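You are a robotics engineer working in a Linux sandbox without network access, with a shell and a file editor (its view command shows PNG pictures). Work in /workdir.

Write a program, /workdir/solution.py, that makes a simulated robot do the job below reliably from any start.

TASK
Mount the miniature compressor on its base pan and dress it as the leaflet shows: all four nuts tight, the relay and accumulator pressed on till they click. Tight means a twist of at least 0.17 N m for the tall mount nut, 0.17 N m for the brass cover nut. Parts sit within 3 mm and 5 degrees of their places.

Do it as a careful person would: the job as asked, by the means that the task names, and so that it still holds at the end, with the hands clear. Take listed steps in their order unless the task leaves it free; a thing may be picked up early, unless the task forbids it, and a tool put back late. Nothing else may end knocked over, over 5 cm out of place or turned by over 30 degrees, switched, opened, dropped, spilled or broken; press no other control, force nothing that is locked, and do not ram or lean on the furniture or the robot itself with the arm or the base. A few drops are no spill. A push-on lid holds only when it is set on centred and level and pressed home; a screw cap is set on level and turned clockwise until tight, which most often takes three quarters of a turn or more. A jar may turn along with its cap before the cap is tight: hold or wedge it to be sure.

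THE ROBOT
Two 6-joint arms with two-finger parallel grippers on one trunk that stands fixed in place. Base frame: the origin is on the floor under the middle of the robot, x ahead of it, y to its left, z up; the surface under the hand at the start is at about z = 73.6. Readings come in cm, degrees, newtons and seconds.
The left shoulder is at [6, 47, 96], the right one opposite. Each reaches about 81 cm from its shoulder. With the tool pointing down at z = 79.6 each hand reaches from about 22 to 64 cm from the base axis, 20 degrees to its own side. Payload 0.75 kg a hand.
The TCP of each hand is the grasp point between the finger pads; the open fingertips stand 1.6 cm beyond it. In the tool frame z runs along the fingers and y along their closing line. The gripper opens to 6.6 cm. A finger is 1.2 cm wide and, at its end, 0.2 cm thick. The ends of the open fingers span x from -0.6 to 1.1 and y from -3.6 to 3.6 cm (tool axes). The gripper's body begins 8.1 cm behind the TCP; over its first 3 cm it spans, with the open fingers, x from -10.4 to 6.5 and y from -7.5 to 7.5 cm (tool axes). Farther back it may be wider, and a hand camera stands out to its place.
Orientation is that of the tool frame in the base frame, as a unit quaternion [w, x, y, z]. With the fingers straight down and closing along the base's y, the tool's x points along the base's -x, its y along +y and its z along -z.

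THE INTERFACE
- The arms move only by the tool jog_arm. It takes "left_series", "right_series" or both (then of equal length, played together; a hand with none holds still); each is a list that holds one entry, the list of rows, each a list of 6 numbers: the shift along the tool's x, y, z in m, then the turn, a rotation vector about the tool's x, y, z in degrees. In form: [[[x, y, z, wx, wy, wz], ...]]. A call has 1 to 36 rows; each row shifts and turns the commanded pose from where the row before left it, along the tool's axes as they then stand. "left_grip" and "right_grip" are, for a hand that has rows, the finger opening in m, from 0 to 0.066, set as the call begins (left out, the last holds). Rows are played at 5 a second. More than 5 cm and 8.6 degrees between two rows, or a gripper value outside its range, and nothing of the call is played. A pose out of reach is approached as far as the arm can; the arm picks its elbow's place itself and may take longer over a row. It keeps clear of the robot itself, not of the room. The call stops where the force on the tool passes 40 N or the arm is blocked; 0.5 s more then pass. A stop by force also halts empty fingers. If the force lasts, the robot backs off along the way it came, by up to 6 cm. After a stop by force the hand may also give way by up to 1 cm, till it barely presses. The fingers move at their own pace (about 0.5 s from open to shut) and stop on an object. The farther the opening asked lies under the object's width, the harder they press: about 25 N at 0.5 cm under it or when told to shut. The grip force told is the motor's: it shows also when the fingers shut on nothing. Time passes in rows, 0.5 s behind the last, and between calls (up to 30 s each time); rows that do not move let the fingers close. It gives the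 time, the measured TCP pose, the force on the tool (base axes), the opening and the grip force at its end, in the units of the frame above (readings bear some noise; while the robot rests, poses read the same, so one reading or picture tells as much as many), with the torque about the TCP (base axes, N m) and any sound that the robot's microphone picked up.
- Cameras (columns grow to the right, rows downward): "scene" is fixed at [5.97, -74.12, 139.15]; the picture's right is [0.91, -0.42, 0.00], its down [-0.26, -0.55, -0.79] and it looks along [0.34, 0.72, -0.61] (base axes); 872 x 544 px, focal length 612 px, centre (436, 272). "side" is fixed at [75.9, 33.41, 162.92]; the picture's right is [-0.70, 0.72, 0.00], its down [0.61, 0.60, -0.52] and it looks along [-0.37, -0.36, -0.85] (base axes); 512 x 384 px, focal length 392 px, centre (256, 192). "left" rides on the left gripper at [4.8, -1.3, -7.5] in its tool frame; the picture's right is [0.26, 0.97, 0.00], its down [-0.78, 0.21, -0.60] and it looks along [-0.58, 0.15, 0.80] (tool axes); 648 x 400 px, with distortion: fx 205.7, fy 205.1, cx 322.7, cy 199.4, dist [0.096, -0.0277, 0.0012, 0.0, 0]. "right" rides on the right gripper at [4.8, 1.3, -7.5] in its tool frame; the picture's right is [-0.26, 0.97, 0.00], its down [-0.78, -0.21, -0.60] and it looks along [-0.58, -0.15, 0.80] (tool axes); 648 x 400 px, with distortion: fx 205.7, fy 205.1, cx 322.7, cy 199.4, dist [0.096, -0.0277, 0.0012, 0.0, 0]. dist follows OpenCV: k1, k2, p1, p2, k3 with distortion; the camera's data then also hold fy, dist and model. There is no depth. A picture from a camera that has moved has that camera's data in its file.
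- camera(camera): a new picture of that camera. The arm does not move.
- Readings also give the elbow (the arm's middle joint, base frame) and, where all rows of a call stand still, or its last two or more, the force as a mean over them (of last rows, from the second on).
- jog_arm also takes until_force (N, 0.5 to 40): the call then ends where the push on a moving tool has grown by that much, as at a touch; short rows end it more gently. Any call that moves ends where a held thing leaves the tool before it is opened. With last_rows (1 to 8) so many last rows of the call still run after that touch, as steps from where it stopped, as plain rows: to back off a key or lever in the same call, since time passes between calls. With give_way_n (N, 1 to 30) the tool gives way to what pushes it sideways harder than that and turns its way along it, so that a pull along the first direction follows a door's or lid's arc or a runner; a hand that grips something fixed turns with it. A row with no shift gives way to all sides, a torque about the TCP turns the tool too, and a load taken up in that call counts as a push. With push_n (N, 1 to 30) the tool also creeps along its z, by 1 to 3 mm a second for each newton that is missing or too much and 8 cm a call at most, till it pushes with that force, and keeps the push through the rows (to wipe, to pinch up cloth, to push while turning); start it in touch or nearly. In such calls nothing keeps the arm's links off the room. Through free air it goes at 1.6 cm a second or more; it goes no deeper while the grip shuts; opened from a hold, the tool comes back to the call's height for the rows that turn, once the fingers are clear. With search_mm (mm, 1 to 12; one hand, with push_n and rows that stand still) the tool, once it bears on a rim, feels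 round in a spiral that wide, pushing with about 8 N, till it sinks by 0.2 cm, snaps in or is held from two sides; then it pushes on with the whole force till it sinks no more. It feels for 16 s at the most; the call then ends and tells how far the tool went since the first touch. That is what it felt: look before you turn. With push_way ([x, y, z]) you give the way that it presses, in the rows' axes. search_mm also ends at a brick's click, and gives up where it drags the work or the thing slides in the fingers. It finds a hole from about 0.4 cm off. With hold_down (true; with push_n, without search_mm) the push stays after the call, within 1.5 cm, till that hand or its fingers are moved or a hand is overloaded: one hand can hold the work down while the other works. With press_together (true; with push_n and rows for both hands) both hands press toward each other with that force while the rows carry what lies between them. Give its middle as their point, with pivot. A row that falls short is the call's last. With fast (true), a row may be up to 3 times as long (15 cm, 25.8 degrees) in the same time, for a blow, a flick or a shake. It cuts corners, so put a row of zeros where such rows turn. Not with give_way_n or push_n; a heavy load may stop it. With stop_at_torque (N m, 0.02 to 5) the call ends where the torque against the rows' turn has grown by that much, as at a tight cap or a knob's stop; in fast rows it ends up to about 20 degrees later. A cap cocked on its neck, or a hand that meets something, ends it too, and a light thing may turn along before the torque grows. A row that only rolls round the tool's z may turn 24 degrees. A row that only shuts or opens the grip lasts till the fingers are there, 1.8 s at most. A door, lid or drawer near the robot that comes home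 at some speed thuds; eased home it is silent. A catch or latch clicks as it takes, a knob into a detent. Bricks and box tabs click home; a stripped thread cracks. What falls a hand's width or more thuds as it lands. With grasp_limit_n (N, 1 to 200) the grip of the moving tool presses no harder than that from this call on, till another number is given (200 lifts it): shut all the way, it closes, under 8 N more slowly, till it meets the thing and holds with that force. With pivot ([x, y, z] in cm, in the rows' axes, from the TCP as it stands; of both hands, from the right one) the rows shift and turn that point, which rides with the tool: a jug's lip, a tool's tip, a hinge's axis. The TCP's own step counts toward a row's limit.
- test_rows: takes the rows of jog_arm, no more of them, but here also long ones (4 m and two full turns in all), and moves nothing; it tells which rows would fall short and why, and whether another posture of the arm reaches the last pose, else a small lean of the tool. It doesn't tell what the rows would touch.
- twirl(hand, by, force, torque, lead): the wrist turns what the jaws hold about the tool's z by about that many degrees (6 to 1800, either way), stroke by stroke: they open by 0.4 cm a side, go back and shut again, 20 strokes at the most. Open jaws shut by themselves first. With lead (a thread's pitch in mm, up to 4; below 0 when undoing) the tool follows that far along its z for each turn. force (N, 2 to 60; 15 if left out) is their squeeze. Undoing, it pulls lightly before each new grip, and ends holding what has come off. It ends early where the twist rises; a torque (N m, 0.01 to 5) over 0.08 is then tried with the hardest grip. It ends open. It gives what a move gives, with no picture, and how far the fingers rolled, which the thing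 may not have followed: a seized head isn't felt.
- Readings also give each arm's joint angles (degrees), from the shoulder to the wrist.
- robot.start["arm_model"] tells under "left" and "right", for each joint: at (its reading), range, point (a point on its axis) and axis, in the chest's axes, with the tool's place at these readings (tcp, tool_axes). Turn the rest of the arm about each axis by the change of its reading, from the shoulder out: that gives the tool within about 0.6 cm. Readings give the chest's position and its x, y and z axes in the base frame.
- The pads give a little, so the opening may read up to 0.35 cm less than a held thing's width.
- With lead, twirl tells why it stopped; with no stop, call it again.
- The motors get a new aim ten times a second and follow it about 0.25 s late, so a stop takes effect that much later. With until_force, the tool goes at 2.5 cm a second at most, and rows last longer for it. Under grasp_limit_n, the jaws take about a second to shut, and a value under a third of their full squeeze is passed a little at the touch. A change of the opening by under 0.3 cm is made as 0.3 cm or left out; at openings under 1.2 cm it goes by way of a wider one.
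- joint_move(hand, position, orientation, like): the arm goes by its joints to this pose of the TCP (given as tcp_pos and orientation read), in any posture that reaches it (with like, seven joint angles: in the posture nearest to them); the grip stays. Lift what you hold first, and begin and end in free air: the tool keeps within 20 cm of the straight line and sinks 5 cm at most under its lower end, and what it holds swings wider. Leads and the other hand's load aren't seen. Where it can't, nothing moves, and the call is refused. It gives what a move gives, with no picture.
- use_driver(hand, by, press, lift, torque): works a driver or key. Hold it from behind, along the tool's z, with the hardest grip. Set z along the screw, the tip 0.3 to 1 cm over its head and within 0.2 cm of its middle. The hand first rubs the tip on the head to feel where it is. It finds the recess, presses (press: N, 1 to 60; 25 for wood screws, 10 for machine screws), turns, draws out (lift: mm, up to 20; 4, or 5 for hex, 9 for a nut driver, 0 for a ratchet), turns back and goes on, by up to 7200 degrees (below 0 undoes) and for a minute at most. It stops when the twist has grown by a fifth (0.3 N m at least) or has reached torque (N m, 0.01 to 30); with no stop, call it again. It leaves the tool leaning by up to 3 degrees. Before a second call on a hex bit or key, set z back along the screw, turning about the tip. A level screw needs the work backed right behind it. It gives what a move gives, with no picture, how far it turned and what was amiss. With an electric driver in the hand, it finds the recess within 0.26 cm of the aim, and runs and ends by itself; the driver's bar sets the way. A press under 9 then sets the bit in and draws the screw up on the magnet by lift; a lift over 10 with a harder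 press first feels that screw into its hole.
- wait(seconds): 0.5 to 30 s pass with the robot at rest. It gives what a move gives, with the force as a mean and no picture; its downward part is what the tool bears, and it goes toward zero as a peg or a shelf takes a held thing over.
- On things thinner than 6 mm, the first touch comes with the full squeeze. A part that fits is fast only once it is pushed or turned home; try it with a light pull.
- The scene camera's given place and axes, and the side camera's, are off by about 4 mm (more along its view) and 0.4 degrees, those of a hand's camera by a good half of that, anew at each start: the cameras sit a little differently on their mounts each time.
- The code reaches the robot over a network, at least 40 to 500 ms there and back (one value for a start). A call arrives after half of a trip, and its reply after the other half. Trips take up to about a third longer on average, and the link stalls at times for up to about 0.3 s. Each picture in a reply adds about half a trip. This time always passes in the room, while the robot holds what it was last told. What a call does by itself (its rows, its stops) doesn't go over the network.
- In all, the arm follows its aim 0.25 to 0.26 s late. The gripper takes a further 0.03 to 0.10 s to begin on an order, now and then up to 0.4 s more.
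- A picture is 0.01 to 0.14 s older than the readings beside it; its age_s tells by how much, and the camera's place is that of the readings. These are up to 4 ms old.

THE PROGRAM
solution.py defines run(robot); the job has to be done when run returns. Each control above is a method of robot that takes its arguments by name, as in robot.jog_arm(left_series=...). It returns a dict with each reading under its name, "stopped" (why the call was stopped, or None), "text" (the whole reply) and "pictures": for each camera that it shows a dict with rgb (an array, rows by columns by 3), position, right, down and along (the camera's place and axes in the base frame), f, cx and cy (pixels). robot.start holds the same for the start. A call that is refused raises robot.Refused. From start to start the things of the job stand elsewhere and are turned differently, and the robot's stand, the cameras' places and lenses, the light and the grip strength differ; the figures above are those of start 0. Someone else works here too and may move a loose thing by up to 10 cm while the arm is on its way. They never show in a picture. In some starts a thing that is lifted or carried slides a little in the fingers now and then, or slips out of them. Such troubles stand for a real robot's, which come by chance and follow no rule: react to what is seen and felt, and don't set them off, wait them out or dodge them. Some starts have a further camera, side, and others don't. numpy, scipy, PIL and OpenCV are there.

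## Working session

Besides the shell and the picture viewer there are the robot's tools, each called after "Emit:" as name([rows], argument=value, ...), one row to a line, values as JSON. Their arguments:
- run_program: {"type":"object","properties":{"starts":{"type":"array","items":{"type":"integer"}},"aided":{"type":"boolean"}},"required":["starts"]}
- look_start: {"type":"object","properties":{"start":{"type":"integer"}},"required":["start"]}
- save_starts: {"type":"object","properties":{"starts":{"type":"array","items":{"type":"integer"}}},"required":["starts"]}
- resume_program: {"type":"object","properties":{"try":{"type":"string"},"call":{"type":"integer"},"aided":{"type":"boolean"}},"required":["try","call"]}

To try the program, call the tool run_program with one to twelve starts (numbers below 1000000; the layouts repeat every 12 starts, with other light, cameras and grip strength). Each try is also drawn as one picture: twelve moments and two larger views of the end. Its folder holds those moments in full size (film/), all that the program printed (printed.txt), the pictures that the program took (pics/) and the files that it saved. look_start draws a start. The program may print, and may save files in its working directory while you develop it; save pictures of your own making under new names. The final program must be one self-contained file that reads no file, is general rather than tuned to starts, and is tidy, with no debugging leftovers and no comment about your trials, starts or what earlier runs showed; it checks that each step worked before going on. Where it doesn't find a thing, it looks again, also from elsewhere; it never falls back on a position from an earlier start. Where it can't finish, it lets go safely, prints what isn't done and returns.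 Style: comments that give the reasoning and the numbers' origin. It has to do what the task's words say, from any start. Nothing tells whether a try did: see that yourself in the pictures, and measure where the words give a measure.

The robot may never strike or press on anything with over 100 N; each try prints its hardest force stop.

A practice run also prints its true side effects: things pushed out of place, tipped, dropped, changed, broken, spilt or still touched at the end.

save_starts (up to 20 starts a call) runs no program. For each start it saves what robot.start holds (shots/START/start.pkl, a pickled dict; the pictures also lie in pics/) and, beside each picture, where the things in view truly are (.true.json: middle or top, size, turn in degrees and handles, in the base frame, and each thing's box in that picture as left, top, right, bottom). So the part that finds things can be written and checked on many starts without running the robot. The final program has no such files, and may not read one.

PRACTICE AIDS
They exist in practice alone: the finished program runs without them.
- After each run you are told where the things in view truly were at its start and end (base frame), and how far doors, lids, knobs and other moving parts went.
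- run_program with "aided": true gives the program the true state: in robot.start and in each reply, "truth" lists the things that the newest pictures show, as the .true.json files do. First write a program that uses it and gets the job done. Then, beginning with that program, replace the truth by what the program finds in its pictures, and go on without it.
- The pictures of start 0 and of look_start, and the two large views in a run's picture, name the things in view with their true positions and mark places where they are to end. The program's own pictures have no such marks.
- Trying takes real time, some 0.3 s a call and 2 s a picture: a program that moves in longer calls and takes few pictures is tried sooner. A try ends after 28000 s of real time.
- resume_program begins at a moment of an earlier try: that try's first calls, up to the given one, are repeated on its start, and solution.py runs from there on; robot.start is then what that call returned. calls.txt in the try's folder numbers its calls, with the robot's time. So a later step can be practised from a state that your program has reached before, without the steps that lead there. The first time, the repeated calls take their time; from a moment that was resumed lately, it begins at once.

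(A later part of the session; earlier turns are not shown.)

```bash
cd /workdir && ls && wc -l src/*.py dev/*.py && cat src/10_geometry.py src/20_gripper.py
```

```text
dev
lg
mont.py
pics
rep.py
runs
shots
showtrue.py
snaps.py
solution.py
src
start0
v
   162 src/10_geometry.py
    65 src/20_gripper.py
   183 src/30_arm.py
   183 src/40_views.py
   176 src/50_shapes.py
   149 src/55_fitting.py
   125 src/60_room.py
   225 src/65_finding.py
   213 src/70_hands.py
    40 dev/ba2.py
    49 dev/ba3.py
    20 dev/carve.py
    75 dev/devlib.py
    55 dev/e1.py
    34 dev/e10.py
    15 dev/e11.py
    21 dev/e12.py
    28 dev/e2.py
    25 dev/e3.py
    32 dev/e4.py
    19 dev/e5.py
    46 dev/e6.py
    15 dev/e7.py
    22 dev/e8.py
    20 dev/e9.py
    11 dev/env.py
    40 dev/fitkin.py
    82 dev/kin.py
    13 dev/lag.py
    44 dev/lay.py
    38 dev/meas.py
    17 dev/plot.py
    11 dev/poses.py
    80 dev/sfm.py
    21 dev/stiff.py
    15 dev/t1.py
     9 dev/t10.py
    16 dev/t2.py
    27 dev/t3.py
     8 dev/t4.py
    11 dev/t5.py
    21 dev/t6.py
    17 dev/t7.py
     8 dev/t8.py
    10 dev/t9.py
    10 dev/tips.py
    17 dev/tips2.py
    12 dev/tl.py
    22 dev/xlib.py
  2557 total
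import functools
import itertools
import math

import cv2
import numpy as np
from scipy import ndimage, spatial

HANDS = ("left", "right")
OTHER = {"left": "right", "right": "left"}
UP = np.array([0.0, 0.0, 1.0])


class Trouble(Exception):
    """A step did not work out; the caller looks again and retries, or gives the job up."""


# ---------------------------------------------------------------------------------------------
# Rigid geometry. Lengths are cm, angles degrees, poses 4 x 4 matrices in the base frame.
# ---------------------------------------------------------------------------------------------

def rot_x(deg):
    c, s = math.cos(math.radians(deg)), math.sin(math.radians(deg))
    return np.array([[1, 0, 0], [0, c, -s], [0, s, c]])


def rot_y(deg):
    c, s = math.cos(math.radians(deg)), math.sin(math.radians(deg))
    return np.array([[c, 0, s], [0, 1, 0], [-s, 0, c]])


def rot_z(deg):
    c, s = math.cos(math.radians(deg)), math.sin(math.radians(deg))
    return np.array([[c, -s, 0], [s, c, 0], [0, 0, 1]])


def rot(vector):
    """The rotation matrix of a rotation vector."""
    return cv2.Rodrigues(np.radians(np.asarray(vector, float)))[0]


def rotvec(R):
    """The rotation vector of a rotation matrix."""
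    v = np.array([R[2, 1] - R[1, 2], R[0, 2] - R[2, 0], R[1, 0] - R[0, 1]]) / 2
    sine, cosine = norm(v), (R[0, 0] + R[1, 1] + R[2, 2] - 1) / 2
    if sine < 1e-9:
        return np.degrees(v if cosine > 0 else cv2.Rodrigues(np.array(R[:3, :3]))[0].ravel())
    return v * (math.degrees(math.atan2(sine, cosine)) / sine)


def pose(R=None, p=(0, 0, 0)):
    T = np.eye(4)
    if R is not None:
        T[:3, :3] = R
    T[:3, 3] = p
    return T


def inverse(T):
    return pose(T[:3, :3].T, -T[:3, :3].T @ T[:3, 3])


def apply(T, points):
    return np.asarray(points, float) @ T[:3, :3].T + T[:3, 3]


def shifted(T, by):
    return pose(T[:3, :3], T[:3, 3] + by)


def between(A, B, t):
    """The pose a share t of the way from A to B."""
    turn = rotvec(A[:3, :3].T @ B[:3, :3])
    return pose(A[:3, :3] @ rot(turn * t), A[:3, 3] + t * (B[:3, 3] - A[:3, 3]))


def norm(v):
    return math.sqrt(float(np.dot(v, v)))


def unit(v):
    v = np.asarray(v, float)
    return v / np.maximum(np.linalg.norm(v, axis=-1, keepdims=True), 1e-12)


def angle(a, b):
    return math.degrees(math.acos(np.clip(np.dot(unit(a), unit(b)), -1, 1)))


def wrap(deg):
    return (deg + 180) % 360 - 180


def heading(v):
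    return math.degrees(math.atan2(v[1], v[0]))


def swing(a, b):
    """The least rotation that takes direction a to direction b."""
    axis = np.cross(a, b)
    if norm(axis) < 1e-9:
        axis = np.cross(a, [1, 0, 0] if abs(a[0]) < 0.9 else [0, 1, 0])
    return rot(unit(axis) * angle(a, b))


# ---------------------------------------------------------------------------------------------
# Kinematics. The link lengths and joint ranges are those of robot.start["arm_model"]; the
# third of its seven joints is fixed and left out here.
# ---------------------------------------------------------------------------------------------

MIRROR = {"left": -1.0, "right": 1.0}
UPPER_ARM = np.array([5.955, 0.0, 30.0])
FOREARM = 30.0
WRIST_TO_TCP = 19.97
# A few degrees inside the ranges; the elbow is straight at 11 degrees and is kept bent.
JOINT_LOW = np.array([-170.0, -100.0, 22.0, -170.0, -100.0, -171.0])
JOINT_HIGH = np.array([170.0, 68.5, 165.0, 170.0, 122.0, 171.0])
MOVING_JOINTS = [0, 1, 3, 4, 5, 6]


class Chain:
    """Forward and inverse kinematics of one arm, whose three wrist axes meet in a point."""

    def __init__(self, hand, shoulder):
        self.sign, self.shoulder = MIRROR[hand], np.asarray(shoulder, float)

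    def links(self, q):
        """The elbow, the wrist and the tool pose at the joint angles q."""
        R = rot_z(self.sign * q[0]) @ rot_y(q[1])
        elbow = self.shoulder + R @ UPPER_ARM
        R = R @ rot_y(q[2])
        wrist = elbow + FOREARM * R[:, 2]
        R = R @ rot_z(self.sign * q[3]) @ rot_y(q[4]) @ rot_z(self.sign * q[5])
        return elbow, wrist, pose(R, wrist + WRIST_TO_TCP * R[:, 2])

    def forward(self, q):
        return self.links(q)[2]

    def solve(self, T, flipped=False, strict=True):
        """The joint angles for a tool pose, with the wrist bent one way or (flipped) the
        other. None where it is out of reach, unless strict is off."""
        w = T[:3, 3] - WRIST_TO_TCP * T[:3, 2] - self.shoulder
        upper, crank = norm(UPPER_ARM), math.degrees(math.atan2(UPPER_ARM[0], UPPER_ARM[2]))
        cosine = (np.dot(w, w) - upper ** 2 - FOREARM ** 2) / (2 * upper * FOREARM)
        if abs(cosine) > 1 and strict:
            return None
        bend = math.acos(max(-1.0, min(1.0, cosine)))
        waist = heading(w)
        shoulder = math.degrees(math.atan2(math.hypot(w[0], w[1]), w[2])
                                - math.atan2(FOREARM * math.sin(bend), upper + FOREARM * math.cos(bend))) - crank
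        elbow = math.degrees(bend) + crank
        M = (rot_z(waist) @ rot_y(shoulder + elbow)).T @ T[:3, :3]
        pitch = math.degrees(math.acos(max(-1.0, min(1.0, M[2, 2]))))
        twist, roll = heading(M[:2, 2]), heading((-M[2, 0], M[2, 1]))
        if flipped:
            twist, pitch, roll = wrap(twist + 180), -pitch, wrap(roll + 180)
        q = np.array([self.sign * waist, shoulder, elbow, self.sign * twist, pitch, self.sign * roll])
        if strict and not ((q >= JOINT_LOW).all() and (q <= JOINT_HIGH).all()):
            return None
        return q


# ---------------------------------------------------------------------------------------------
# Convex bodies, and the gripper as a set of them.
# ---------------------------------------------------------------------------------------------

class Solid:
    """A convex body: its corners, and its faces as rows (outward normal, offset)."""

    def __init__(self, corners, faces=None):
        self.corners = np.asarray(corners, float)
        if faces is None:
            faces = np.unique(spatial.ConvexHull(self.corners).equations.round(4), axis=0)
        self.faces = faces

    def middle(self):
        return self.corners.mean(0)

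    def radius(self):
        return np.linalg.norm(self.corners - self.middle, axis=1).max()

    def at(self, T):
        return Solid(apply(T, self.corners), self.faces @ inverse(T))


def slab(xs, ys, zs):
    return list(itertools.product(xs, ys, zs))


def ring(radius, z, count=12, centre=(0, 0)):
    a = np.arange(count) * (2 * math.pi / count)
    return np.column_stack([centre[0] + radius * np.cos(a), centre[1] + radius * np.sin(a), np.full(count, z)])


def stacked(solids):
    """The faces of several solids in one array, and the row at which each solid begins."""
    return np.vstack([s.faces for s in solids]), np.cumsum([0] + [len(s.faces) for s in solids[:-1]])


FULLY_OPEN = 6.6
FINGERTIP = 1.6
PAD = np.array([0.32, 0.0, 1.15])    # where the fingers take hold, in the tool frame


@functools.lru_cache(maxsize=None)
def gripper_solids(opening_mm):
    """The gripper in the tool frame, fingers first. The sizes are the robot's data, filled in
    from pictures of one hand taken by the other."""
    solids = []
    for side in (-1, 1):
        def across(*ys):
            return [side * (opening_mm / 20 + y) for y in ys]
        solids.append(Solid(slab((-0.2, 0.85), across(0, 0.2), [FINGERTIP])
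                            + slab((-2.75, 2.85), across(0.5, 3.05), (-4.8, -7.3))))
    solids.append(Solid(slab((-4.0, 3.3), (-7.5, 7.5), (-7.3, -11))))      # slide
    solids.append(Solid(slab((3.3, 6.5), (-2.3, 2.3), (-7.1, -10))))       # hand camera
    solids.append(Solid(slab((-12.0, -4.0), (-2.4, 2.4), (-9.6, -15))))    # bracket opposite it
    solids.append(Solid(np.vstack([ring(4.2, -10, 8), ring(4.2, -23, 8)])))  # wrist
    return solids


def gripper(opening):
    return gripper_solids(round(10 * opening))
```

```bash
cd /workdir && cat src/30_arm.py src/40_views.py
```

```text
# ---------------------------------------------------------------------------------------------
# One arm: its readings, their calibration, and moves that allow for its soft joints.
# ---------------------------------------------------------------------------------------------

# The unknown errors of an arm, with the spread to be expected of each: joint zeros, sag of four
# joints under gravity, the base's shift and lean, the hand camera's turn and shift on its mount.
ERROR_SPREAD = np.array([3.0] * 6 + [0.3] * 4 + [0.3] * 3 + [0.2] * 2 + [0.25] * 3 + [0.3] * 3)
# Measured on the arms in free air: a joint's command leads its reading by its gravity load times
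# the first figure, and by the second (friction) in the way it last moved.
GRAVITY_LEAD = np.array([0.0, -1.16, -0.5, -0.4, -0.2, 0.0])
FRICTION_LEAD = np.array([0.08, 0.88, 0.42, 0.12, 0.24, 0.12])
STIFFNESS = np.array([90.0, 300.0, 260.0, 25.0, 80.0, 12.0])    # N m per radian
# A row may be 5 cm and 8.6 degrees long.
ROW_SHIFT, ROW_TURN = 4.5, 8.2


def gravity_loads(q):
    """The share of its greatest gravity load that each joint bears."""
    upper, fore, twist, pitch = np.radians([q[1] + 11, q[1] + q[2], q[3], q[4]])
    return np.array([0, 0.6 * (math.sin(upper) + math.sin(fore)), math.sin(fore),
                     -math.sin(pitch) * math.sin(fore) * math.sin(twist),
                     math.cos(pitch) * math.sin(fore) * math.cos(twist) + math.sin(pitch) * math.cos(fore), 0])


def row_count(A, B, shift=ROW_SHIFT, turn=ROW_TURN):
    D = inverse(A) @ B
    return max(1, math.ceil(norm(D[:3, 3]) / shift), math.ceil(norm(rotvec(D)) / turn))


def eased(count):
    """Shares of a way for count full rows, with shorter ones at the ends so that nothing swings."""
    steps = np.array([0.5] + [1.0] * (count - 1) + [0.4, 0.1])
    return np.cumsum(steps) / steps.sum()


class Arm:
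    def __init__(self, robot, hand):
        self.robot, self.hand = robot, hand
        self.chain = Chain(hand, [6, -47 * MIRROR[hand], 96])
        self.mounts = []
        self.set_errors(np.zeros(len(ERROR_SPREAD)))
        self.note(robot.start)
        self.command = self.q.copy()
        self.command_known = False
        self.way, self.trim = np.zeros(6), np.zeros(6)
        self.held, self.hold, self.depth_error = None, None, 0.0

    # Readings

    def note(self, reply):
        """The tool's pose is told more finely than the joint angles, so these are taken from it."""
        w, *xyz = reply[self.hand + "_orientation"]
        R = spatial.transform.Rotation.from_quat([*xyz, w]).as_matrix()
        flipped = reply[self.hand + "_joint angles"][5] < 0
        self.q = self.chain.solve(pose(R, reply[self.hand + "_tcp_pos"]), flipped, strict=False)
        self.opening = reply[self.hand + "_gripper_width"]
        self.force = np.array(reply[self.hand + "_force"], float)
        self.moment = np.array(reply[self.hand + "_moment"], float)
        return reply

    def set_errors(self, errors):
        self.errors = errors
        shoulder = self.chain.shoulder
        self.base = pose(rot([*errors[13:15], 0]), shoulder + errors[10:13]) @ pose(None, -shoulder)
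        self.mount_error = pose(rot(errors[15:18]), errors[18:21])

    def joint_errors(self, q):
        """What the joints truly stand beyond their readings q."""
        return self.errors[:6] + gravity_loads(q) * [0, *self.errors[6:10], 0]

    def tool_at(self, q):
        return self.base @ self.chain.forward(q + self.joint_errors(q))

    def camera_at(self, q):
        return self.tool_at(q) @ self.mount @ self.mount_error

    @property
    def tool(self):
        return self.tool_at(self.q)

    def joints_for(self, T, strict=True):
        """The readings at which the tool truly stands at T; None where it cannot."""
        q = self.chain.solve(inverse(self.base) @ T, strict=strict)
        return None if q is None else q - self.joint_errors(q - self.errors[:6])

    def jacobian(self, q, point):
        """How a point of the tool shifts (cm) and the tool turns with a degree of each joint."""
        T = self.chain.forward(q)
        moved = [self.chain.forward(q + step) for step in 1e-3 * np.eye(6)]
        return np.array([[*(apply(U, point) - apply(T, point)), *rotvec(U[:3, :3] @ T[:3, :3].T)] for U in moved]).T / 1e-3

    def look(self):
        """A picture from this hand's camera."""
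        picture = self.robot.camera(camera=self.hand)["pictures"][self.hand]
        u, _, vt = np.linalg.svd(np.column_stack([picture["right"], picture["down"], picture["along"]]))
        told = pose(u @ vt, picture["position"])
        if len(self.mounts) < 12:
            # Readings are rounded, so the camera's nominal mount is a mean over the first pictures.
            self.mounts.append(inverse(self.chain.forward(self.q)) @ told)
            self.mount = np.mean(self.mounts, axis=0)
        return View(self, picture, told)

    # Moves

    def play(self, commands, opening=None, **options):
        """Send joint commands as rows. It ends early where the robot stops a call."""
        if opening is not None:
            options[self.hand + "_grip"] = min(0.066, max(0.0, opening / 100))
        rows, T = [], self.chain.forward(self.command)
        for q in commands:
            start, end = T, self.chain.forward(q)
            count = row_count(start, end)
            for i in range(1, count + 1):
                before, T = T, between(start, end, i / count)
                step = inverse(before) @ T
                rows.append(np.concatenate([step[:3, 3] / 100, rotvec(step)]).round(7).tolist())
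        self.command = np.array(commands[-1])
        for first in range(0, len(rows), 36):
            reply = self.note(self.robot.jog_arm(**{self.hand + "_series": [rows[first:first + 36]]}, **options))
            if reply["stopped"]:
                self.lose_command()
                break
        return reply

    def lose_command(self):
        """After the robot has steered by itself, its command is taken to be where it stands."""
        self.command = self.q + GRAVITY_LEAD * gravity_loads(self.q) + self.trim
        self.command_known = False

    def restate(self, q):
        """Rows are relative, so they carry any error in the command on; a joint move sets it anew."""
        T = self.chain.forward(q)
        x, y, z, w = spatial.transform.Rotation.from_matrix(T[:3, :3]).as_quat().tolist()
        self.note(self.robot.joint_move(hand=self.hand, position=T[:3, 3].tolist(), orientation=[w, x, y, z],
                                        like=np.insert(q, 2, 0.0).tolist()))
        self.command, self.command_known = np.array(q, float), True

    def follow(self, goals, free=True, **options):
        """Pass through these joint readings. Each joint's command leads by what gravity and
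        friction take; part of what a move through free air still misses is added to the next."""
        last, commands = self.q, []
        for q in goals:
            self.way = np.clip(self.way + (q - last) / 0.2, -1, 1)
            last = q
            commands.append(q + GRAVITY_LEAD * gravity_loads(q) + FRICTION_LEAD * self.way + self.trim)
        reply = self.play(commands, **options)
        if free and not reply["stopped"]:
            self.trim = np.clip(self.trim + 0.4 * (goals[-1] - self.q), -1.5, 1.5)
        return reply

    def glide(self, T, pace=1.0, start=None, **options):
        """Go straight to T, by pace cm a row."""
        start = self.tool if start is None else start
        shares = eased(row_count(start, T, pace, min(ROW_TURN, 5 * pace)))
        return self.follow([self.joints_for(between(start, T, t), strict=False) for t in shares], **options)

    def miss(self, T, point=PAD):
        return apply(self.tool, point) - apply(T, point)

    def nudge(self, shift, point):
        """A small level step, made by waist and wrist alone: shoulder and elbow stick."""
        J = self.jacobian(self.q, point) * np.array([[10, 10, 0, 1, 1, 1]]).T
        change = np.zeros(6)
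        change[[0, 3, 4, 5]] = np.linalg.lstsq(J[:, [0, 3, 4, 5]], [*(10 * shift[:2]), 0, 0, 0, 0], rcond=None)[0]
        self.trim += 0.5 * change
        self.play([self.command + change])

    def settle(self, T, point=PAD, within=0.06, within_height=0.2):
        """Correct in free air until the given point of the tool is where T has it. A move
        scatters by 0.7 mm sideways and 2 mm in height, so this takes a few tries."""
        for _ in range(10):
            miss = self.miss(T, point)
            if abs(miss[2]) > within_height:
                self.glide(T, 0.4)
            elif norm(miss[:2]) > within:
                self.nudge(-0.9 * miss, point)
            else:
                break

    def set_opening(self, opening, **options):
        return self.play([self.command] * 4, opening, **options)


# ---------------------------------------------------------------------------------------------
# Pictures from the hand cameras, and the arms' calibration from them.
# ---------------------------------------------------------------------------------------------

class View:
    def __init__(self, arm, picture, told):
        self.arm, self.told, self.opening = arm, told, arm.opening
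        self.rgb = np.ascontiguousarray(picture["rgb"], np.uint8)
        self.focal = np.array([picture["f"], picture.get("fy", picture["f"])], float)
        # The given centre counts from the picture's corner, array indices from a pixel's middle.
        self.centre = np.array([picture["cx"], picture["cy"]], float) - 0.5
        self.dist = np.array(picture.get("dist", np.zeros(5)), float)
        self.locate()

    def locate(self):
        """Place the camera by the arm's present calibration."""
        self.q = self.arm.chain.solve(self.told @ inverse(self.arm.mount), strict=False)
        self.tool = self.arm.tool_at(self.q)
        self.camera = self.arm.camera_at(self.q)
        self.eye = self.camera[:3, 3]

    def project(self, points):
        """Pixels of points; those behind the camera or far outside its field get -1000."""
        c = (np.asarray(points, float) - self.eye) @ self.camera[:3, :3]
        depth = np.maximum(c[..., 2], 1e-3)
        x, y = c[..., 0] / depth, c[..., 1] / depth
        r2 = x * x + y * y
        k1, k2, p1, p2, k3 = self.dist
        radial = 1 + r2 * (k1 + r2 * (k2 + r2 * k3))
        uv = np.stack([x * radial + 2 * p1 * x * y + p2 * (r2 + 2 * x * x),
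                       y * radial + 2 * p2 * x * y + p1 * (r2 + 2 * y * y)], axis=-1) * self.focal + self.centre
        return np.where((r2 < 3.2)[..., None], uv, -1000.0)

    def colours(self, uv):
        """The picture's colours at a two-dimensional array of pixels."""
        return cv2.remap(self.rgb, uv.astype(np.float32), None, cv2.INTER_LINEAR,
                         borderMode=cv2.BORDER_REPLICATE).astype(np.float32)

    def slopes(self, pixels):
        """Pixels as x / z and y / z in the camera's frame."""
        K = np.array([[self.focal[0], 0, self.centre[0]], [0, self.focal[1], self.centre[1]], [0, 0, 1]])
        return cv2.undistortPointsIter(np.asarray(pixels, float).reshape(-1, 1, 2), K, self.dist,
                                       None, None, (3, 30, 1e-8)).reshape(-1, 2)

    def free_mask(self, margin=4):
        """The pixels that the hand's own fingers leave free."""
        mask = np.ones(self.rgb.shape[:2], np.uint8)
        share = np.linspace(0, 1, 25)[:, None, None, None]
        for finger in gripper(self.opening)[:2]:
            corners = apply(self.tool, finger.corners)
            uv = self.project((share * corners[:, None] + (1 - share) * corners).reshape(-1, 3))
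            cv2.fillConvexPoly(mask, cv2.convexHull(uv[uv[:, 0] > -999].round().astype(np.int32)), 0)
        return cv2.erode(mask, np.ones((2 * margin + 1,) * 2, np.uint8), borderValue=0)


class Features:
    """The small SIFT features of a view, and their matches with those of other views."""

    def __init__(self, view):
        # The square root brings out the pattern of the dim floor.
        grey = np.sqrt(255.0 * cv2.cvtColor(view.rgb, cv2.COLOR_RGB2GRAY)).astype(np.uint8)
        sift = cv2.SIFT_create(contrastThreshold=0.008, enable_precise_upscale=True)
        keys = [key for key in sift.detect(grey, view.free_mask(6)) if key.size < 10]
        keys, descriptors = sift.compute(grey, sorted(keys, key=lambda key: -key.response)[:800])
        if len(keys) < 2:
            keys, descriptors = [cv2.KeyPoint(0, 0, 1)] * 2, np.ones((2, 128), np.float32)
        self.view = view
        self.slopes = view.slopes([key.pt for key in keys])
        self.descriptors = np.sqrt(descriptors / descriptors.sum(1, keepdims=True))
        self.alike = {}

    def rays(self, which):
        return unit(np.column_stack([self.slopes[which], np.ones(len(which))])) @ self.view.camera[:3, :3].T

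    def matches(self, other, clearness, gate):
        """Rows (ratio, own number, other number) of mutual best matches whose runner-up is
        clearly worse and whose rays pass each other within gate degrees."""
        if other not in self.alike:
            likeness = self.descriptors @ other.descriptors.T
            best = likeness.argmax(1)
            own = np.flatnonzero(likeness.argmax(0)[best] == np.arange(len(best)))
            gaps = np.sqrt(np.maximum(2 + 2 * np.partition(-likeness[own], 1, axis=1)[:, :2], 1e-9))
            self.alike[other] = gaps[:, 0] / gaps[:, 1], own, best[own]
        ratio, own, theirs = self.alike[other]
        planes = unit(np.cross(other.view.eye - self.view.eye, self.rays(own)))
        keep = (ratio < clearness) & (np.abs((planes * other.rays(theirs)).sum(1)) < math.radians(gate))
        return zip(ratio[keep], own[keep], theirs[keep])


def feature_tracks(features, clearness, gate):
    """For each spot of the room, {view number: feature number}. The clearest matches are joined
    first, and none that would put a spot twice into one view."""
    links = sorted((ratio, i, a, j, b) for i, j in itertools.combinations(range(len(features)), 2)
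                   for ratio, a, b in features[i].matches(features[j], clearness, gate))
    track_of = {}
    for _, i, a, j, b in links:
        one, two = track_of.setdefault((i, a), {i: a}), track_of.setdefault((j, b), {j: b})
        if one.keys().isdisjoint(two):
            one.update(two)
            track_of.update(dict.fromkeys(two.items(), one))
    return list({id(track): track for track in track_of.values() if len(track) >= 3}.values())


def camera_derivatives(arms, views):
    """How each camera shifts and turns (radians, own axes) with each error of the arms."""
    size, step = len(ERROR_SPREAD), 1e-3
    derivatives = np.zeros((len(views), 6, size * len(arms)))
    for n, arm in enumerate(arms):
        errors = arm.errors
        for k in range(size):
            arm.set_errors(errors + step * np.eye(size)[k])
            for i, view in enumerate(views):
                if view.arm is arm:
                    T = arm.camera_at(view.q)
                    derivatives[i, :3, n * size + k] = (T[:3, 3] - view.eye) / step
                    derivatives[i, 3:, n * size + k] = np.radians(rotvec(inverse(view.camera) @ T)) / step
        arm.set_errors(errors)
    return derivatives


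def calibrate(arms, features, gate):
    """Bundle adjustment: find the arms' errors with which all views agree on where the spots of
    the room are. The cameras are off by less than gate degrees beforehand. Returns the
    well-fixed spots."""
    views = [f.view for f in features]
    tracks = feature_tracks(features, 0.75 if gate > 2 else 0.9, gate)
    if len(tracks) < 30:
        raise Trouble("too little detail in the pictures to calibrate the arms")
    spot = np.array([n for n, track in enumerate(tracks) for _ in track])
    seen_in = np.array([i for track in tracks for i in track])
    slopes = np.array([features[i].slopes[k] for track in tracks for i, k in track.items()])
    firsts = np.flatnonzero(np.diff(spot, prepend=-1))
    prior = 1 / np.tile(ERROR_SPREAD, len(arms)) ** 2
    focal, noise = views[0].focal[0], 0.4

    def per_spot(values):
        return np.add.reduceat(values, firsts)

    spots = None
    for round_number in range(14 if gate > 2 else 6):
        for view in views:
            view.locate()
        cameras = np.array([view.camera for view in views])[seen_in]
        R, eyes = cameras[:, :3, :3], cameras[:, :3, 3]
        rays = unit(np.einsum("nij,nj->ni", R, np.column_stack([slopes, np.ones(len(slopes))])))
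        if round_number in (0, 3, 6):
            # Intersect the rays; a faint pull to 50 cm keeps nearly parallel ones in front.
            across = np.eye(3) - rays[:, :, None] * rays[:, None, :]
            pull = 2e-5 * gate ** 2 * 0.3 ** round_number
            spots = np.linalg.solve(per_spot(across + pull * np.eye(3)),
                                    per_spot(across @ eyes[..., None] + pull * (eyes + 50 * rays)[..., None]))[..., 0]
            derivatives = camera_derivatives(arms, views)[seen_in]
        c = np.einsum("ni,nij->nj", spots[spot] - eyes, R)
        depth = np.maximum(c[:, 2:], 3)
        misses = (c[:, :2] / depth - slopes) * focal
        miss = np.linalg.norm(misses, axis=1)
        weight = (c[:, 2] > 3) / noise / np.sqrt(1 + (miss / max(noise, 3 * gate * 0.6 ** round_number)) ** 2)
        J = np.zeros((len(c), 2, 3))
        J[:, 0, 0] = J[:, 1, 1] = 1
        J[:, :, 2] = -c[:, :2] / depth
        J *= (weight * focal / depth[:, 0])[:, None, None]
        by_spot = J @ R.transpose(0, 2, 1)
        by_error = np.concatenate([-by_spot, np.cross(J, c[:, None, :])], axis=2) @ derivatives
        misses = (misses * weight[:, None])[..., None]
        # The spots are eliminated (Schur complement), which leaves a small system in the errors.
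        spread = np.linalg.inv(per_spot(by_spot.transpose(0, 2, 1) @ by_spot) + 1e-3 * np.eye(3))
        coupling = per_spot(by_error.transpose(0, 2, 1) @ by_spot)
        spot_slope = per_spot(by_spot.transpose(0, 2, 1) @ misses)
        reduced = coupling @ spread
        A = by_error.reshape(-1, len(prior))
        errors = np.concatenate([arm.errors for arm in arms])
        change = -np.linalg.solve(A.T @ A + np.diag(prior) - np.tensordot(reduced, coupling, ([0, 2], [0, 2])),
                                  A.T @ misses.ravel() + prior * errors - (reduced @ spot_slope).sum(0)[:, 0])
        spots -= (spread @ (spot_slope + (change @ coupling)[..., None]))[..., 0]
        for arm, own in zip(arms, np.split(errors + change, len(arms))):
            arm.set_errors(own)
    for view in views:
        view.locate()
    fixed = (np.maximum.reduceat(miss, firsts) < 1.2) & (np.trace(spread, axis1=1, axis2=2) < 0.25)
    log("calibration", gate, len(tracks), fixed.sum(), np.median(miss), np.bincount(seen_in[miss < 1]))
    return spots[fixed]
```

```bash
cd /workdir && cat src/50_shapes.py src/55_fitting.py
```

```text
# ---------------------------------------------------------------------------------------------
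# The kit's things as edge models. Their sizes were measured in calibrated close-up pictures.
# ---------------------------------------------------------------------------------------------

class Shape:
    """A thing in its own frame: points on its edges, the round flanks whose outline depends on
    the viewer, and the convex solids that it fills."""

    def __init__(self, spacing):
        self.spacing = spacing
        self.points, self.ways, self.flanks = np.zeros((0, 3)), np.zeros((0, 3)), np.zeros((0, 5))
        self.solids, self.skin = [], np.zeros((0, 3))

    def shares(self, length, least=1):
        count = max(least, round(length / self.spacing))
        return (np.arange(count)[:, None] + 0.5) / count

    def add_edge(self, points, ways):
        self.points = np.vstack([self.points, points])
        self.ways = np.vstack([self.ways, np.broadcast_to(unit(ways), np.shape(points))])
        return self

    def line(self, a, b):
        way = np.subtract(b, a)
        return self.add_edge(a + way * self.shares(norm(way)), way)

    def frame(self, xs, ys, z):
        for x in xs:
            self.line((x, ys[0], z), (x, ys[1], z))
        for y in ys:
            self.line((xs[0], y, z), (xs[1], y, z))
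        return self

    def circle(self, radius, z, centre=(0, 0)):
        points = ring(radius, z, len(self.shares(2 * math.pi * radius, 10)), centre)
        return self.add_edge(points, np.cross(UP, points - [*centre, z]))

    def turned(self, profile, centre=(0, 0), rims=(0, -1)):
        """A convex body of revolution from (radius, z) pairs; rims are those that show as edges."""
        for i in rims:
            self.circle(*profile[i], centre)
        for (r0, z0), (r1, z1) in zip(profile, profile[1:]):
            self.flanks = np.vstack([self.flanks] + [[*centre, z0 + t * (z1 - z0), r0 + t * (r1 - r0),
                                                      (r1 - r0) / (z1 - z0)] for t in self.shares(z1 - z0)[:, 0]])
            for t in np.linspace(0, 1, 2 + int((z1 - z0) / 1.2)):
                radius = r0 + t * (r1 - r0)
                self.skin = np.vstack([self.skin, ring(radius, z0 + t * (z1 - z0), 4 + int(8 * radius), centre)])
        self.solids.append(Solid(np.vstack([ring(r, z, 16, centre) for r, z in profile])))
        return self

    def block(self, xs, ys, zs, turn=0.0):
        """A box that hides and obstructs, without edges of its own."""
        R = rot_z(turn).T
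        self.solids.append(Solid(slab(xs, ys, zs) @ R))
        top = slab(*[np.linspace(a, b, 2 + int((b - a) / 0.9)) for a, b in (xs, ys)], zs[1:])
        self.skin = np.vstack([self.skin, top @ R])
        return self

    def edges(self, eye):
        """Points on the edges and outlines as seen from eye, and the edges' directions there."""
        x, y, z, radius, slope = self.flanks.T
        cosine = (radius + slope * (eye[2] - z)) / np.maximum(np.hypot(eye[0] - x, eye[1] - y), 1e-6)
        shown = np.abs(cosine) < 1
        points, ways = [self.points], [self.ways]
        for side in (-1, 1):
            a = np.arctan2(eye[1] - y, eye[0] - x) + side * np.arccos(np.clip(cosine, -1, 1))
            points.append(np.column_stack([x + radius * np.cos(a), y + radius * np.sin(a), z])[shown])
            ways.append(unit(np.column_stack([slope * np.cos(a), slope * np.sin(a), np.ones(len(a))]))[shown])
        return np.vstack(points), np.vstack(ways)


class Kind:
    """A kind of loose part. All are round; the frame is at the middle, with z toward the top.
    holds are the part's poses in the tool frame for the ways to grip it: across its girth at
    grip_height, with the tool leaning by steps of 10 degrees, or by its two ends."""

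    def __init__(self, name, radius, height, grip_height, shape, rubber=False):
        self.name, self.radius, self.height, self.shape = name, radius, height, shape
        self.rubber = rubber
        self.middle, self.foot = np.zeros(3), -height / 2 * UP
        self.holds = [pose(rot_y(180 + lean), PAD) @ pose(None, -grip_height * UP) for lean in range(0, 360, 10)]
        if height < 3:
            self.holds += [pose(rot_x(90), PAD), pose(rot_x(-90), PAD)]
        self.spins = [pose(rot_z(spin)) for spin in range(0, 360, 15)]

    def width(self, hold):
        return self.height if abs(hold[1, 2]) > 0.7 else 2 * self.radius


MOUNT = Kind("rubber mount", 1.5, 1.8, 0.2, Shape(0.3).turned([(1.49, -0.9), (1.49, 0.9)])
             .circle(0.44, -0.9).circle(0.44, 0.9), rubber=True)
BUSH = Kind("red bush", 1.15, 1.6, 0.25, Shape(0.25).turned([(1.13, -0.78), (1.13, 0.78)])
            .circle(0.43, -0.78).circle(0.43, 0.78), rubber=True)
TALL_NUT = Kind("tall nut", 1.25, 2.6, 0.8, Shape(0.25).turned([(0.8, -1.3), (0.8, -0.2)])
                .turned([(1.21, -0.2), (1.21, 1.28)]).circle(0.31, -1.3).circle(0.31, 1.3))
BRASS_NUT = Kind("brass nut", 1.2, 1.6, 0.35, Shape(0.25).turned([(0.7, -0.8), (0.7, -0.38)])
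                 .turned([(1.18, -0.38), (1.18, 0.78)]).circle(0.26, -0.8).circle(0.26, 0.8))
PROTECTOR = Kind("protector", 0.85, 2.0, 0.45, Shape(0.2).turned([(0.78, -1.0), (0.78, -0.62)], rims=[0])
                 .turned([(0.85, -0.62), (0.85, 0.9), (0.78, 1.0)]))
RELAY = Kind("relay", 1.05, 2.1, 0.3, Shape(0.25).turned([(1.05, -1.05), (1.05, 0.93), (0.95, 1.05)], rims=[0, 1, 2])
             .circle(0.55, -1.05))
COVER = Kind("cover", 2.9, 3.0, 0.3, Shape(0.45).turned([(2.9, -1.5), (2.9, 1.3), (2.7, 1.5)], rims=[0, 1])
             .circle(0.33, 1.5))
# The accumulator's lower end is the one with the collar and the thicker tube.
ACCUMULATOR = Kind("accumulator", 1.6, 8.2, 0.5, Shape(0.15).turned([(0.42, -4.1), (0.42, -3.1)], rims=[0])
                   .turned([(0.72, -3.1), (0.72, -2.85)], rims=[0])
                   .turned([(0.62, -2.85), (1.57, -2.1), (1.57, 2.15), (0.45, 3.0)], rims=[])
                   .turned([(0.35, 3.0), (0.35, 4.1)]))

# The board's frame is at the middle of its top, x away from the robot. The pan's is at the
# middle of its underside, the compressor's under its axis, both with x as the leaflet has them.
BOARD_HALF, BOARD_THICKNESS = np.array([14.5, 36.0]), 0.9
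HOLDER = np.array([-10.55, -18.5])
BOARD = Shape(1.5).frame((-14.5, 14.5), (-36, 36), 0).frame((-14.5, 14.5), (-36, 36), -BOARD_THICKNESS)
BOARD.turned([(1.3, 0), (1.3, 1.4)], HOLDER).solids.append(Solid(slab((-14.5, 14.5), (-36, 36), (-BOARD_THICKNESS, -0.25))))
BOARD.skin = np.vstack([BOARD.skin, Shape(0.5).frame((-14.5, 14.5), (-36, 36), 0).points])

PAN_HALF, PAN_FLOOR, PAN_RIM = np.array([9.5, 12.0]), 1.2, 1.8
STUD_CIRCLE = np.array([-1.0, -1.5, 0.0])
FEET = ring(7.2, 0, 3)
STUD_TOP = 5.7


def pan_shape():
    shape = Shape(0.8).frame((-9.5, 9.5), (-12, 12), PAN_RIM).frame((-9.2, 9.2), (-11.7, 11.7), PAN_RIM)
    shape.solids.append(Solid(slab((-9.5, 9.5), (-12, 12), (0, PAN_FLOOR))))
    for turn, (x, y) in zip((0, 90, 180, 270), [PAN_HALF, PAN_HALF[::-1]] * 2):
        shape.block((x - 0.3, x), (-y, y), (PAN_FLOOR, PAN_RIM), turn)
    shape.block((-9, 9), (8.9, 11.5), (PAN_FLOOR, 5.0))    # the coil
    shape.spacing = 0.3
    for stud in (STUD_CIRCLE + FEET)[:, :2]:
        shape.turned([(0.38, PAN_FLOOR), (0.38, 4.75)], stud, rims=[])
        shape.turned([(0.3, 4.75), (0.3, STUD_TOP)], stud, rims=[1])
    return shape


BODY_RADIUS, BODY_TOP, FOOT_THICKNESS, CENTRE_STUD_TOP = 2.9, 7.8, 0.2, 11.6
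POST, POCKET, SOCKET = (0, 1.5), (0, -1.5), (-5.1, 0)
POST_TOP, POCKET_TOP, SOCKET_TOP = 8.5, 8.4, 3.3


def compressor_shape():
    shape = Shape(0.5).turned([(2.8, 0.3), (2.87, BODY_TOP)], rims=[1])
    for turn, foot in zip((0, 120, 240), FEET[:, :2]):
        shape.turned([(1.4, 0), (1.4, FOOT_THICKNESS)], foot, rims=[1]).circle(0.47, FOOT_THICKNESS, foot)
        shape.block((2.5, 6.4), (-1.2, 1.2), (0, FOOT_THICKNESS + 0.1), turn)
    shape.block((2.8, 4.2), (-0.5, 0.5), (4.5, 7.6), -45)    # the red-capped tube
    shape.spacing = 0.25
    shape.turned([(0.27, BODY_TOP), (0.27, CENTRE_STUD_TOP)], rims=[1])
    shape.turned([(0.5, BODY_TOP), (0.5, POST_TOP)], POST, rims=[1])
    shape.turned([(1.13, BODY_TOP), (1.13, POCKET_TOP)], POCKET, rims=[1]).circle(0.86, POCKET_TOP, POCKET)
    return shape.turned([(0.8, 2.0), (0.8, SOCKET_TOP)], SOCKET, rims=[1]).circle(0.45, SOCKET_TOP, SOCKET)


PAN = pan_shape()
# What of the compressor looks the same from all sides.
CORE = Shape(0.5).turned([(2.8, 0.3), (2.87, BODY_TOP)], rims=[1]).turned([(0.27, BODY_TOP), (0.27, CENTRE_STUD_TOP)], rims=[1])
# Unlike the others, it matters how the compressor is turned about its axis in the hand.
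COMPRESSOR = Kind("compressor", BODY_RADIUS, CENTRE_STUD_TOP, 5.5, compressor_shape())
COMPRESSOR.holds = [hold @ spin for hold in COMPRESSOR.holds if hold[2, 2] < -0.4 for spin in COMPRESSOR.spins]
COMPRESSOR.spins, COMPRESSOR.middle, COMPRESSOR.foot = [np.eye(4)], 5 * UP, np.zeros(3)


class Thing:
    def __init__(self, shape, T, kind=None):
        self.shape, self.T, self.kind = shape, T, kind

    @property
    def at(self):
        return self.T[:3, 3]

    @property
    def axis(self):
        return self.T[:3, 2]


# ---------------------------------------------------------------------------------------------
# Fitting edge models to pictures.
# ---------------------------------------------------------------------------------------------

# How far off a fit may begin: for a thing that lies flat on the board, and for any other.
SLIDING, LOOSE = [0.5, 0.5, 0.03, 0.05, 0.05, 2], [0.4, 0.4, 0.25, 8, 8, 12]


def hidden(points, eye, solids, margin):
    """Which points lie behind one of the solids, grown by margin, as seen from eye."""
    faces, firsts = stacked(solids)
    outside = points @ faces[:, :3].T + (faces[:, 3] - margin)
    rate = faces[:, :3] @ eye + (faces[:, 3] - margin) - outside
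    crossing = -outside / np.where(rate == 0, 1e-9, rate)
    enter = np.maximum.reduceat(np.where(rate < 0, crossing, 0), firsts, axis=1)
    leave = np.minimum.reduceat(np.where(rate >= 0, crossing, 1), firsts, axis=1)
    return (np.maximum(enter, 0) < np.minimum(leave, 1)).any(1)


class Sight:
    """A view of one place in the room, with the solids that may stand in the way."""

    def __init__(self, view, centre, radius, others):
        self.view = view
        self.screens = [finger.at(view.tool) for finger in gripper(view.opening)[:2]]
        for other in others:
            start, end = apply(inverse(other.T), [centre, view.eye])
            way = end - start
            for solid in other.shape.solids:
                share = min(1.0, max(0.0, (solid.middle - start) @ way / (way @ way)))
                if norm(start + share * way - solid.middle) < solid.radius + radius * (1 - share):
                    self.screens.append(solid.at(other.T))

    def shows(self, points):
        uv = self.view.project(points)
        shown = ((uv > 4) & (uv < np.array(self.view.rgb.shape[1::-1]) - 5)).all(1)
        shown[shown] = ~hidden(points[shown], self.view.eye, self.screens, 0.06)
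        return shown


class Outline:
    """The edges of a shape at pose T that show in a sight."""

    def __init__(self, sight, shape, T):
        self.view = sight.view
        eye = apply(inverse(T), self.view.eye)
        points, ways = shape.edges(eye)
        shown = sight.shows(apply(T, points))
        shown[shown] = ~hidden(points[shown], eye, shape.solids, -0.01)
        self.own_points, self.own_ways, self.count = points[shown], ways[shown], int(shown.sum())
        self.move(T)

    def move(self, T):
        self.points = apply(T, self.own_points)
        rays = self.points - self.view.eye
        self.normals = unit(np.cross(self.own_ways @ T[:3, :3].T, rays))
        projected = self.view.project(self.points[:, None] + 0.01 * np.eye(4, 3))
        self.uv = projected[:, 3]
        self.uv_slopes = (projected[:, :3] - projected[:, 3:]) / 0.01
        # A pixel's size at each point, and that much of a step across the edge, in the picture.
        self.pixel = np.linalg.norm(rays, axis=1) / self.view.focal[0]
        self.across = np.einsum("ni,nij->nj", self.normals * self.pixel[:, None], self.uv_slopes)

    def contrast(self, shifts, tolerance):
        """For each shift of the shape, how much more edge runs along its outline than across it."""
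        across = (self.across * np.maximum(0.8, tolerance / self.pixel)[:, None])[:, None].astype(np.float32)
        along = across[..., ::-1] * np.float32([1, -1])
        uv = (self.uv[:, None] + shifts @ self.uv_slopes).astype(np.float32)
        step, slant = (cv2.transform((self.view.colours(uv + way) - self.view.colours(uv - way)) ** 2, np.ones((1, 3)))
                       for way in (across, along))
        return self.weights @ (step / (step + 6 * slant + 12 * np.sqrt(step) + 100) - 0.2)

    @property
    def weights(self):
        """Points that fall on the same pixels share their say."""
        return 1 / np.exp(-spatial.distance.cdist(self.uv, self.uv, "sqeuclidean") / 4).sum(1)

    def nearest_edges(self, reach):
        """For each point, how far along its normal the likeliest edge of the picture lies (cm),
        and how clear it is and true in direction (0 to 1)."""
        near = np.clip(reach / self.pixel, 1.2, 12)[:, None]
        offsets = np.arange(-int(3 * near.max()) - 4, int(3 * near.max()) + 5) / 2
        uv = self.uv[:, None] + offsets[:, None] * self.across[:, None]
        along = self.across[:, None, ::-1] * [0.9, -0.9]
        one, two = self.view.colours(uv - along), self.view.colours(uv + along)
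        slope = np.linalg.norm(ndimage.gaussian_filter1d(one + two, 1.3, axis=1, order=1, mode="nearest"), axis=2)
        slant = np.linalg.norm(cv2.blur(one - two, (3, 1)), axis=2)[:, 1:-1] / 1.8
        before, here, after = slope[:, :-2], slope[:, 1:-1], slope[:, 2:]
        clearness = ((here >= before) & (here > after)) * here ** 2 / (here ** 2 + 6 * slant ** 2 + 3 * here + 12)
        best = np.arange(self.count), (clearness * np.exp(-0.5 * (offsets[1:-1] / near) ** 2)).argmax(1)
        peak = (after - before)[best] / np.maximum(2 * (2 * here - before - after)[best], 1e-6)
        return (offsets[best[1] + 1] + np.clip(peak, -1, 1) / 2) * self.pixel, clearness[best]


class Fit:
    """A shape's pose in some sights. support is the share of its shown edges that the pictures
    have, gain how many edge points that is above what a wrong pose collects."""

    def __init__(self, shape, T, sights):
        self.shape, self.T, self.sights = shape, T, sights
        self.support, self.gain, self.count = 0.0, -math.inf, 0

    def outlines(self):
        outlines = [Outline(sight, self.shape, self.T) for sight in self.sights]
        return [outline for outline in outlines if outline.count >= 5]

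    def search(self, reach, step, axes=np.eye(3)):
        """Try a grid of shifts, up to reach along each of the axes (columns)."""
        counts = [round(r / step) for r in reach]
        shifts = np.array(slab(*[range(-n, n + 1) for n in counts])) * step @ axes.T
        gains = sum((outline.contrast(shifts, 0.7 * step) for outline in self.outlines()), np.zeros(len(shifts)))
        best = (gains - 1e-3 * np.linalg.norm(shifts, axis=1)).argmax()
        self.T, self.gain = shifted(self.T, shifts[best]), gains[best]
        return self

    def refine(self, spread, reach=0.25, axes=np.eye(3)):
        """Robust least squares on the distances to the pictures' edges. spread is how far the
        pose may be off beforehand: three shifts along and three turns about the axes."""
        scale = np.kron(np.eye(2), axes) * np.concatenate([spread[:3], np.radians(spread[3:])])
        moved = np.zeros(6)
        for number in range(6):
            if number in (0, 3):
                outlines = self.outlines()
                if not outlines:
                    self.support, self.gain, self.count = 0.0, -math.inf, 0
                    return self
            near = reach * 0.6 ** number
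            rows = []
            for outline in outlines:
                outline.move(self.T)
                # The camera's place is known to about 0.3 mm, however many points a view has.
                noise = np.hypot(0.5 * outline.pixel, 0.015 * math.sqrt(outline.count))
                rows.append(np.column_stack([outline.normals, np.cross(outline.points - self.T[:3, 3], outline.normals),
                                             *outline.nearest_edges(near), outline.pixel, noise]))
            rows = np.vstack(rows)
            J, (gap, clearness, pixel, noise) = rows[:, :6] @ scale, rows[:, 6:].T
            change = np.zeros(6)
            for _ in range(4):
                agreement = clearness / (1 + ((gap - J @ change) / np.maximum(0.7 * near, 0.02 + 0.6 * pixel)) ** 2)
                weighted = J.T * (agreement / noise ** 2)
                change = np.linalg.solve(weighted @ J + np.eye(6), weighted @ gap - moved)
            moved += change
            step = scale @ change
            self.T = pose(rot(np.degrees(step[3:])) @ self.T[:3, :3], self.T[:3, 3] + step[:3])
        weights = np.concatenate([outline.weights for outline in outlines])
        self.support, self.gain, self.count = np.average(agreement, weights=weights), weights @ (agreement - 0.25), len(weights)
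        return self
```

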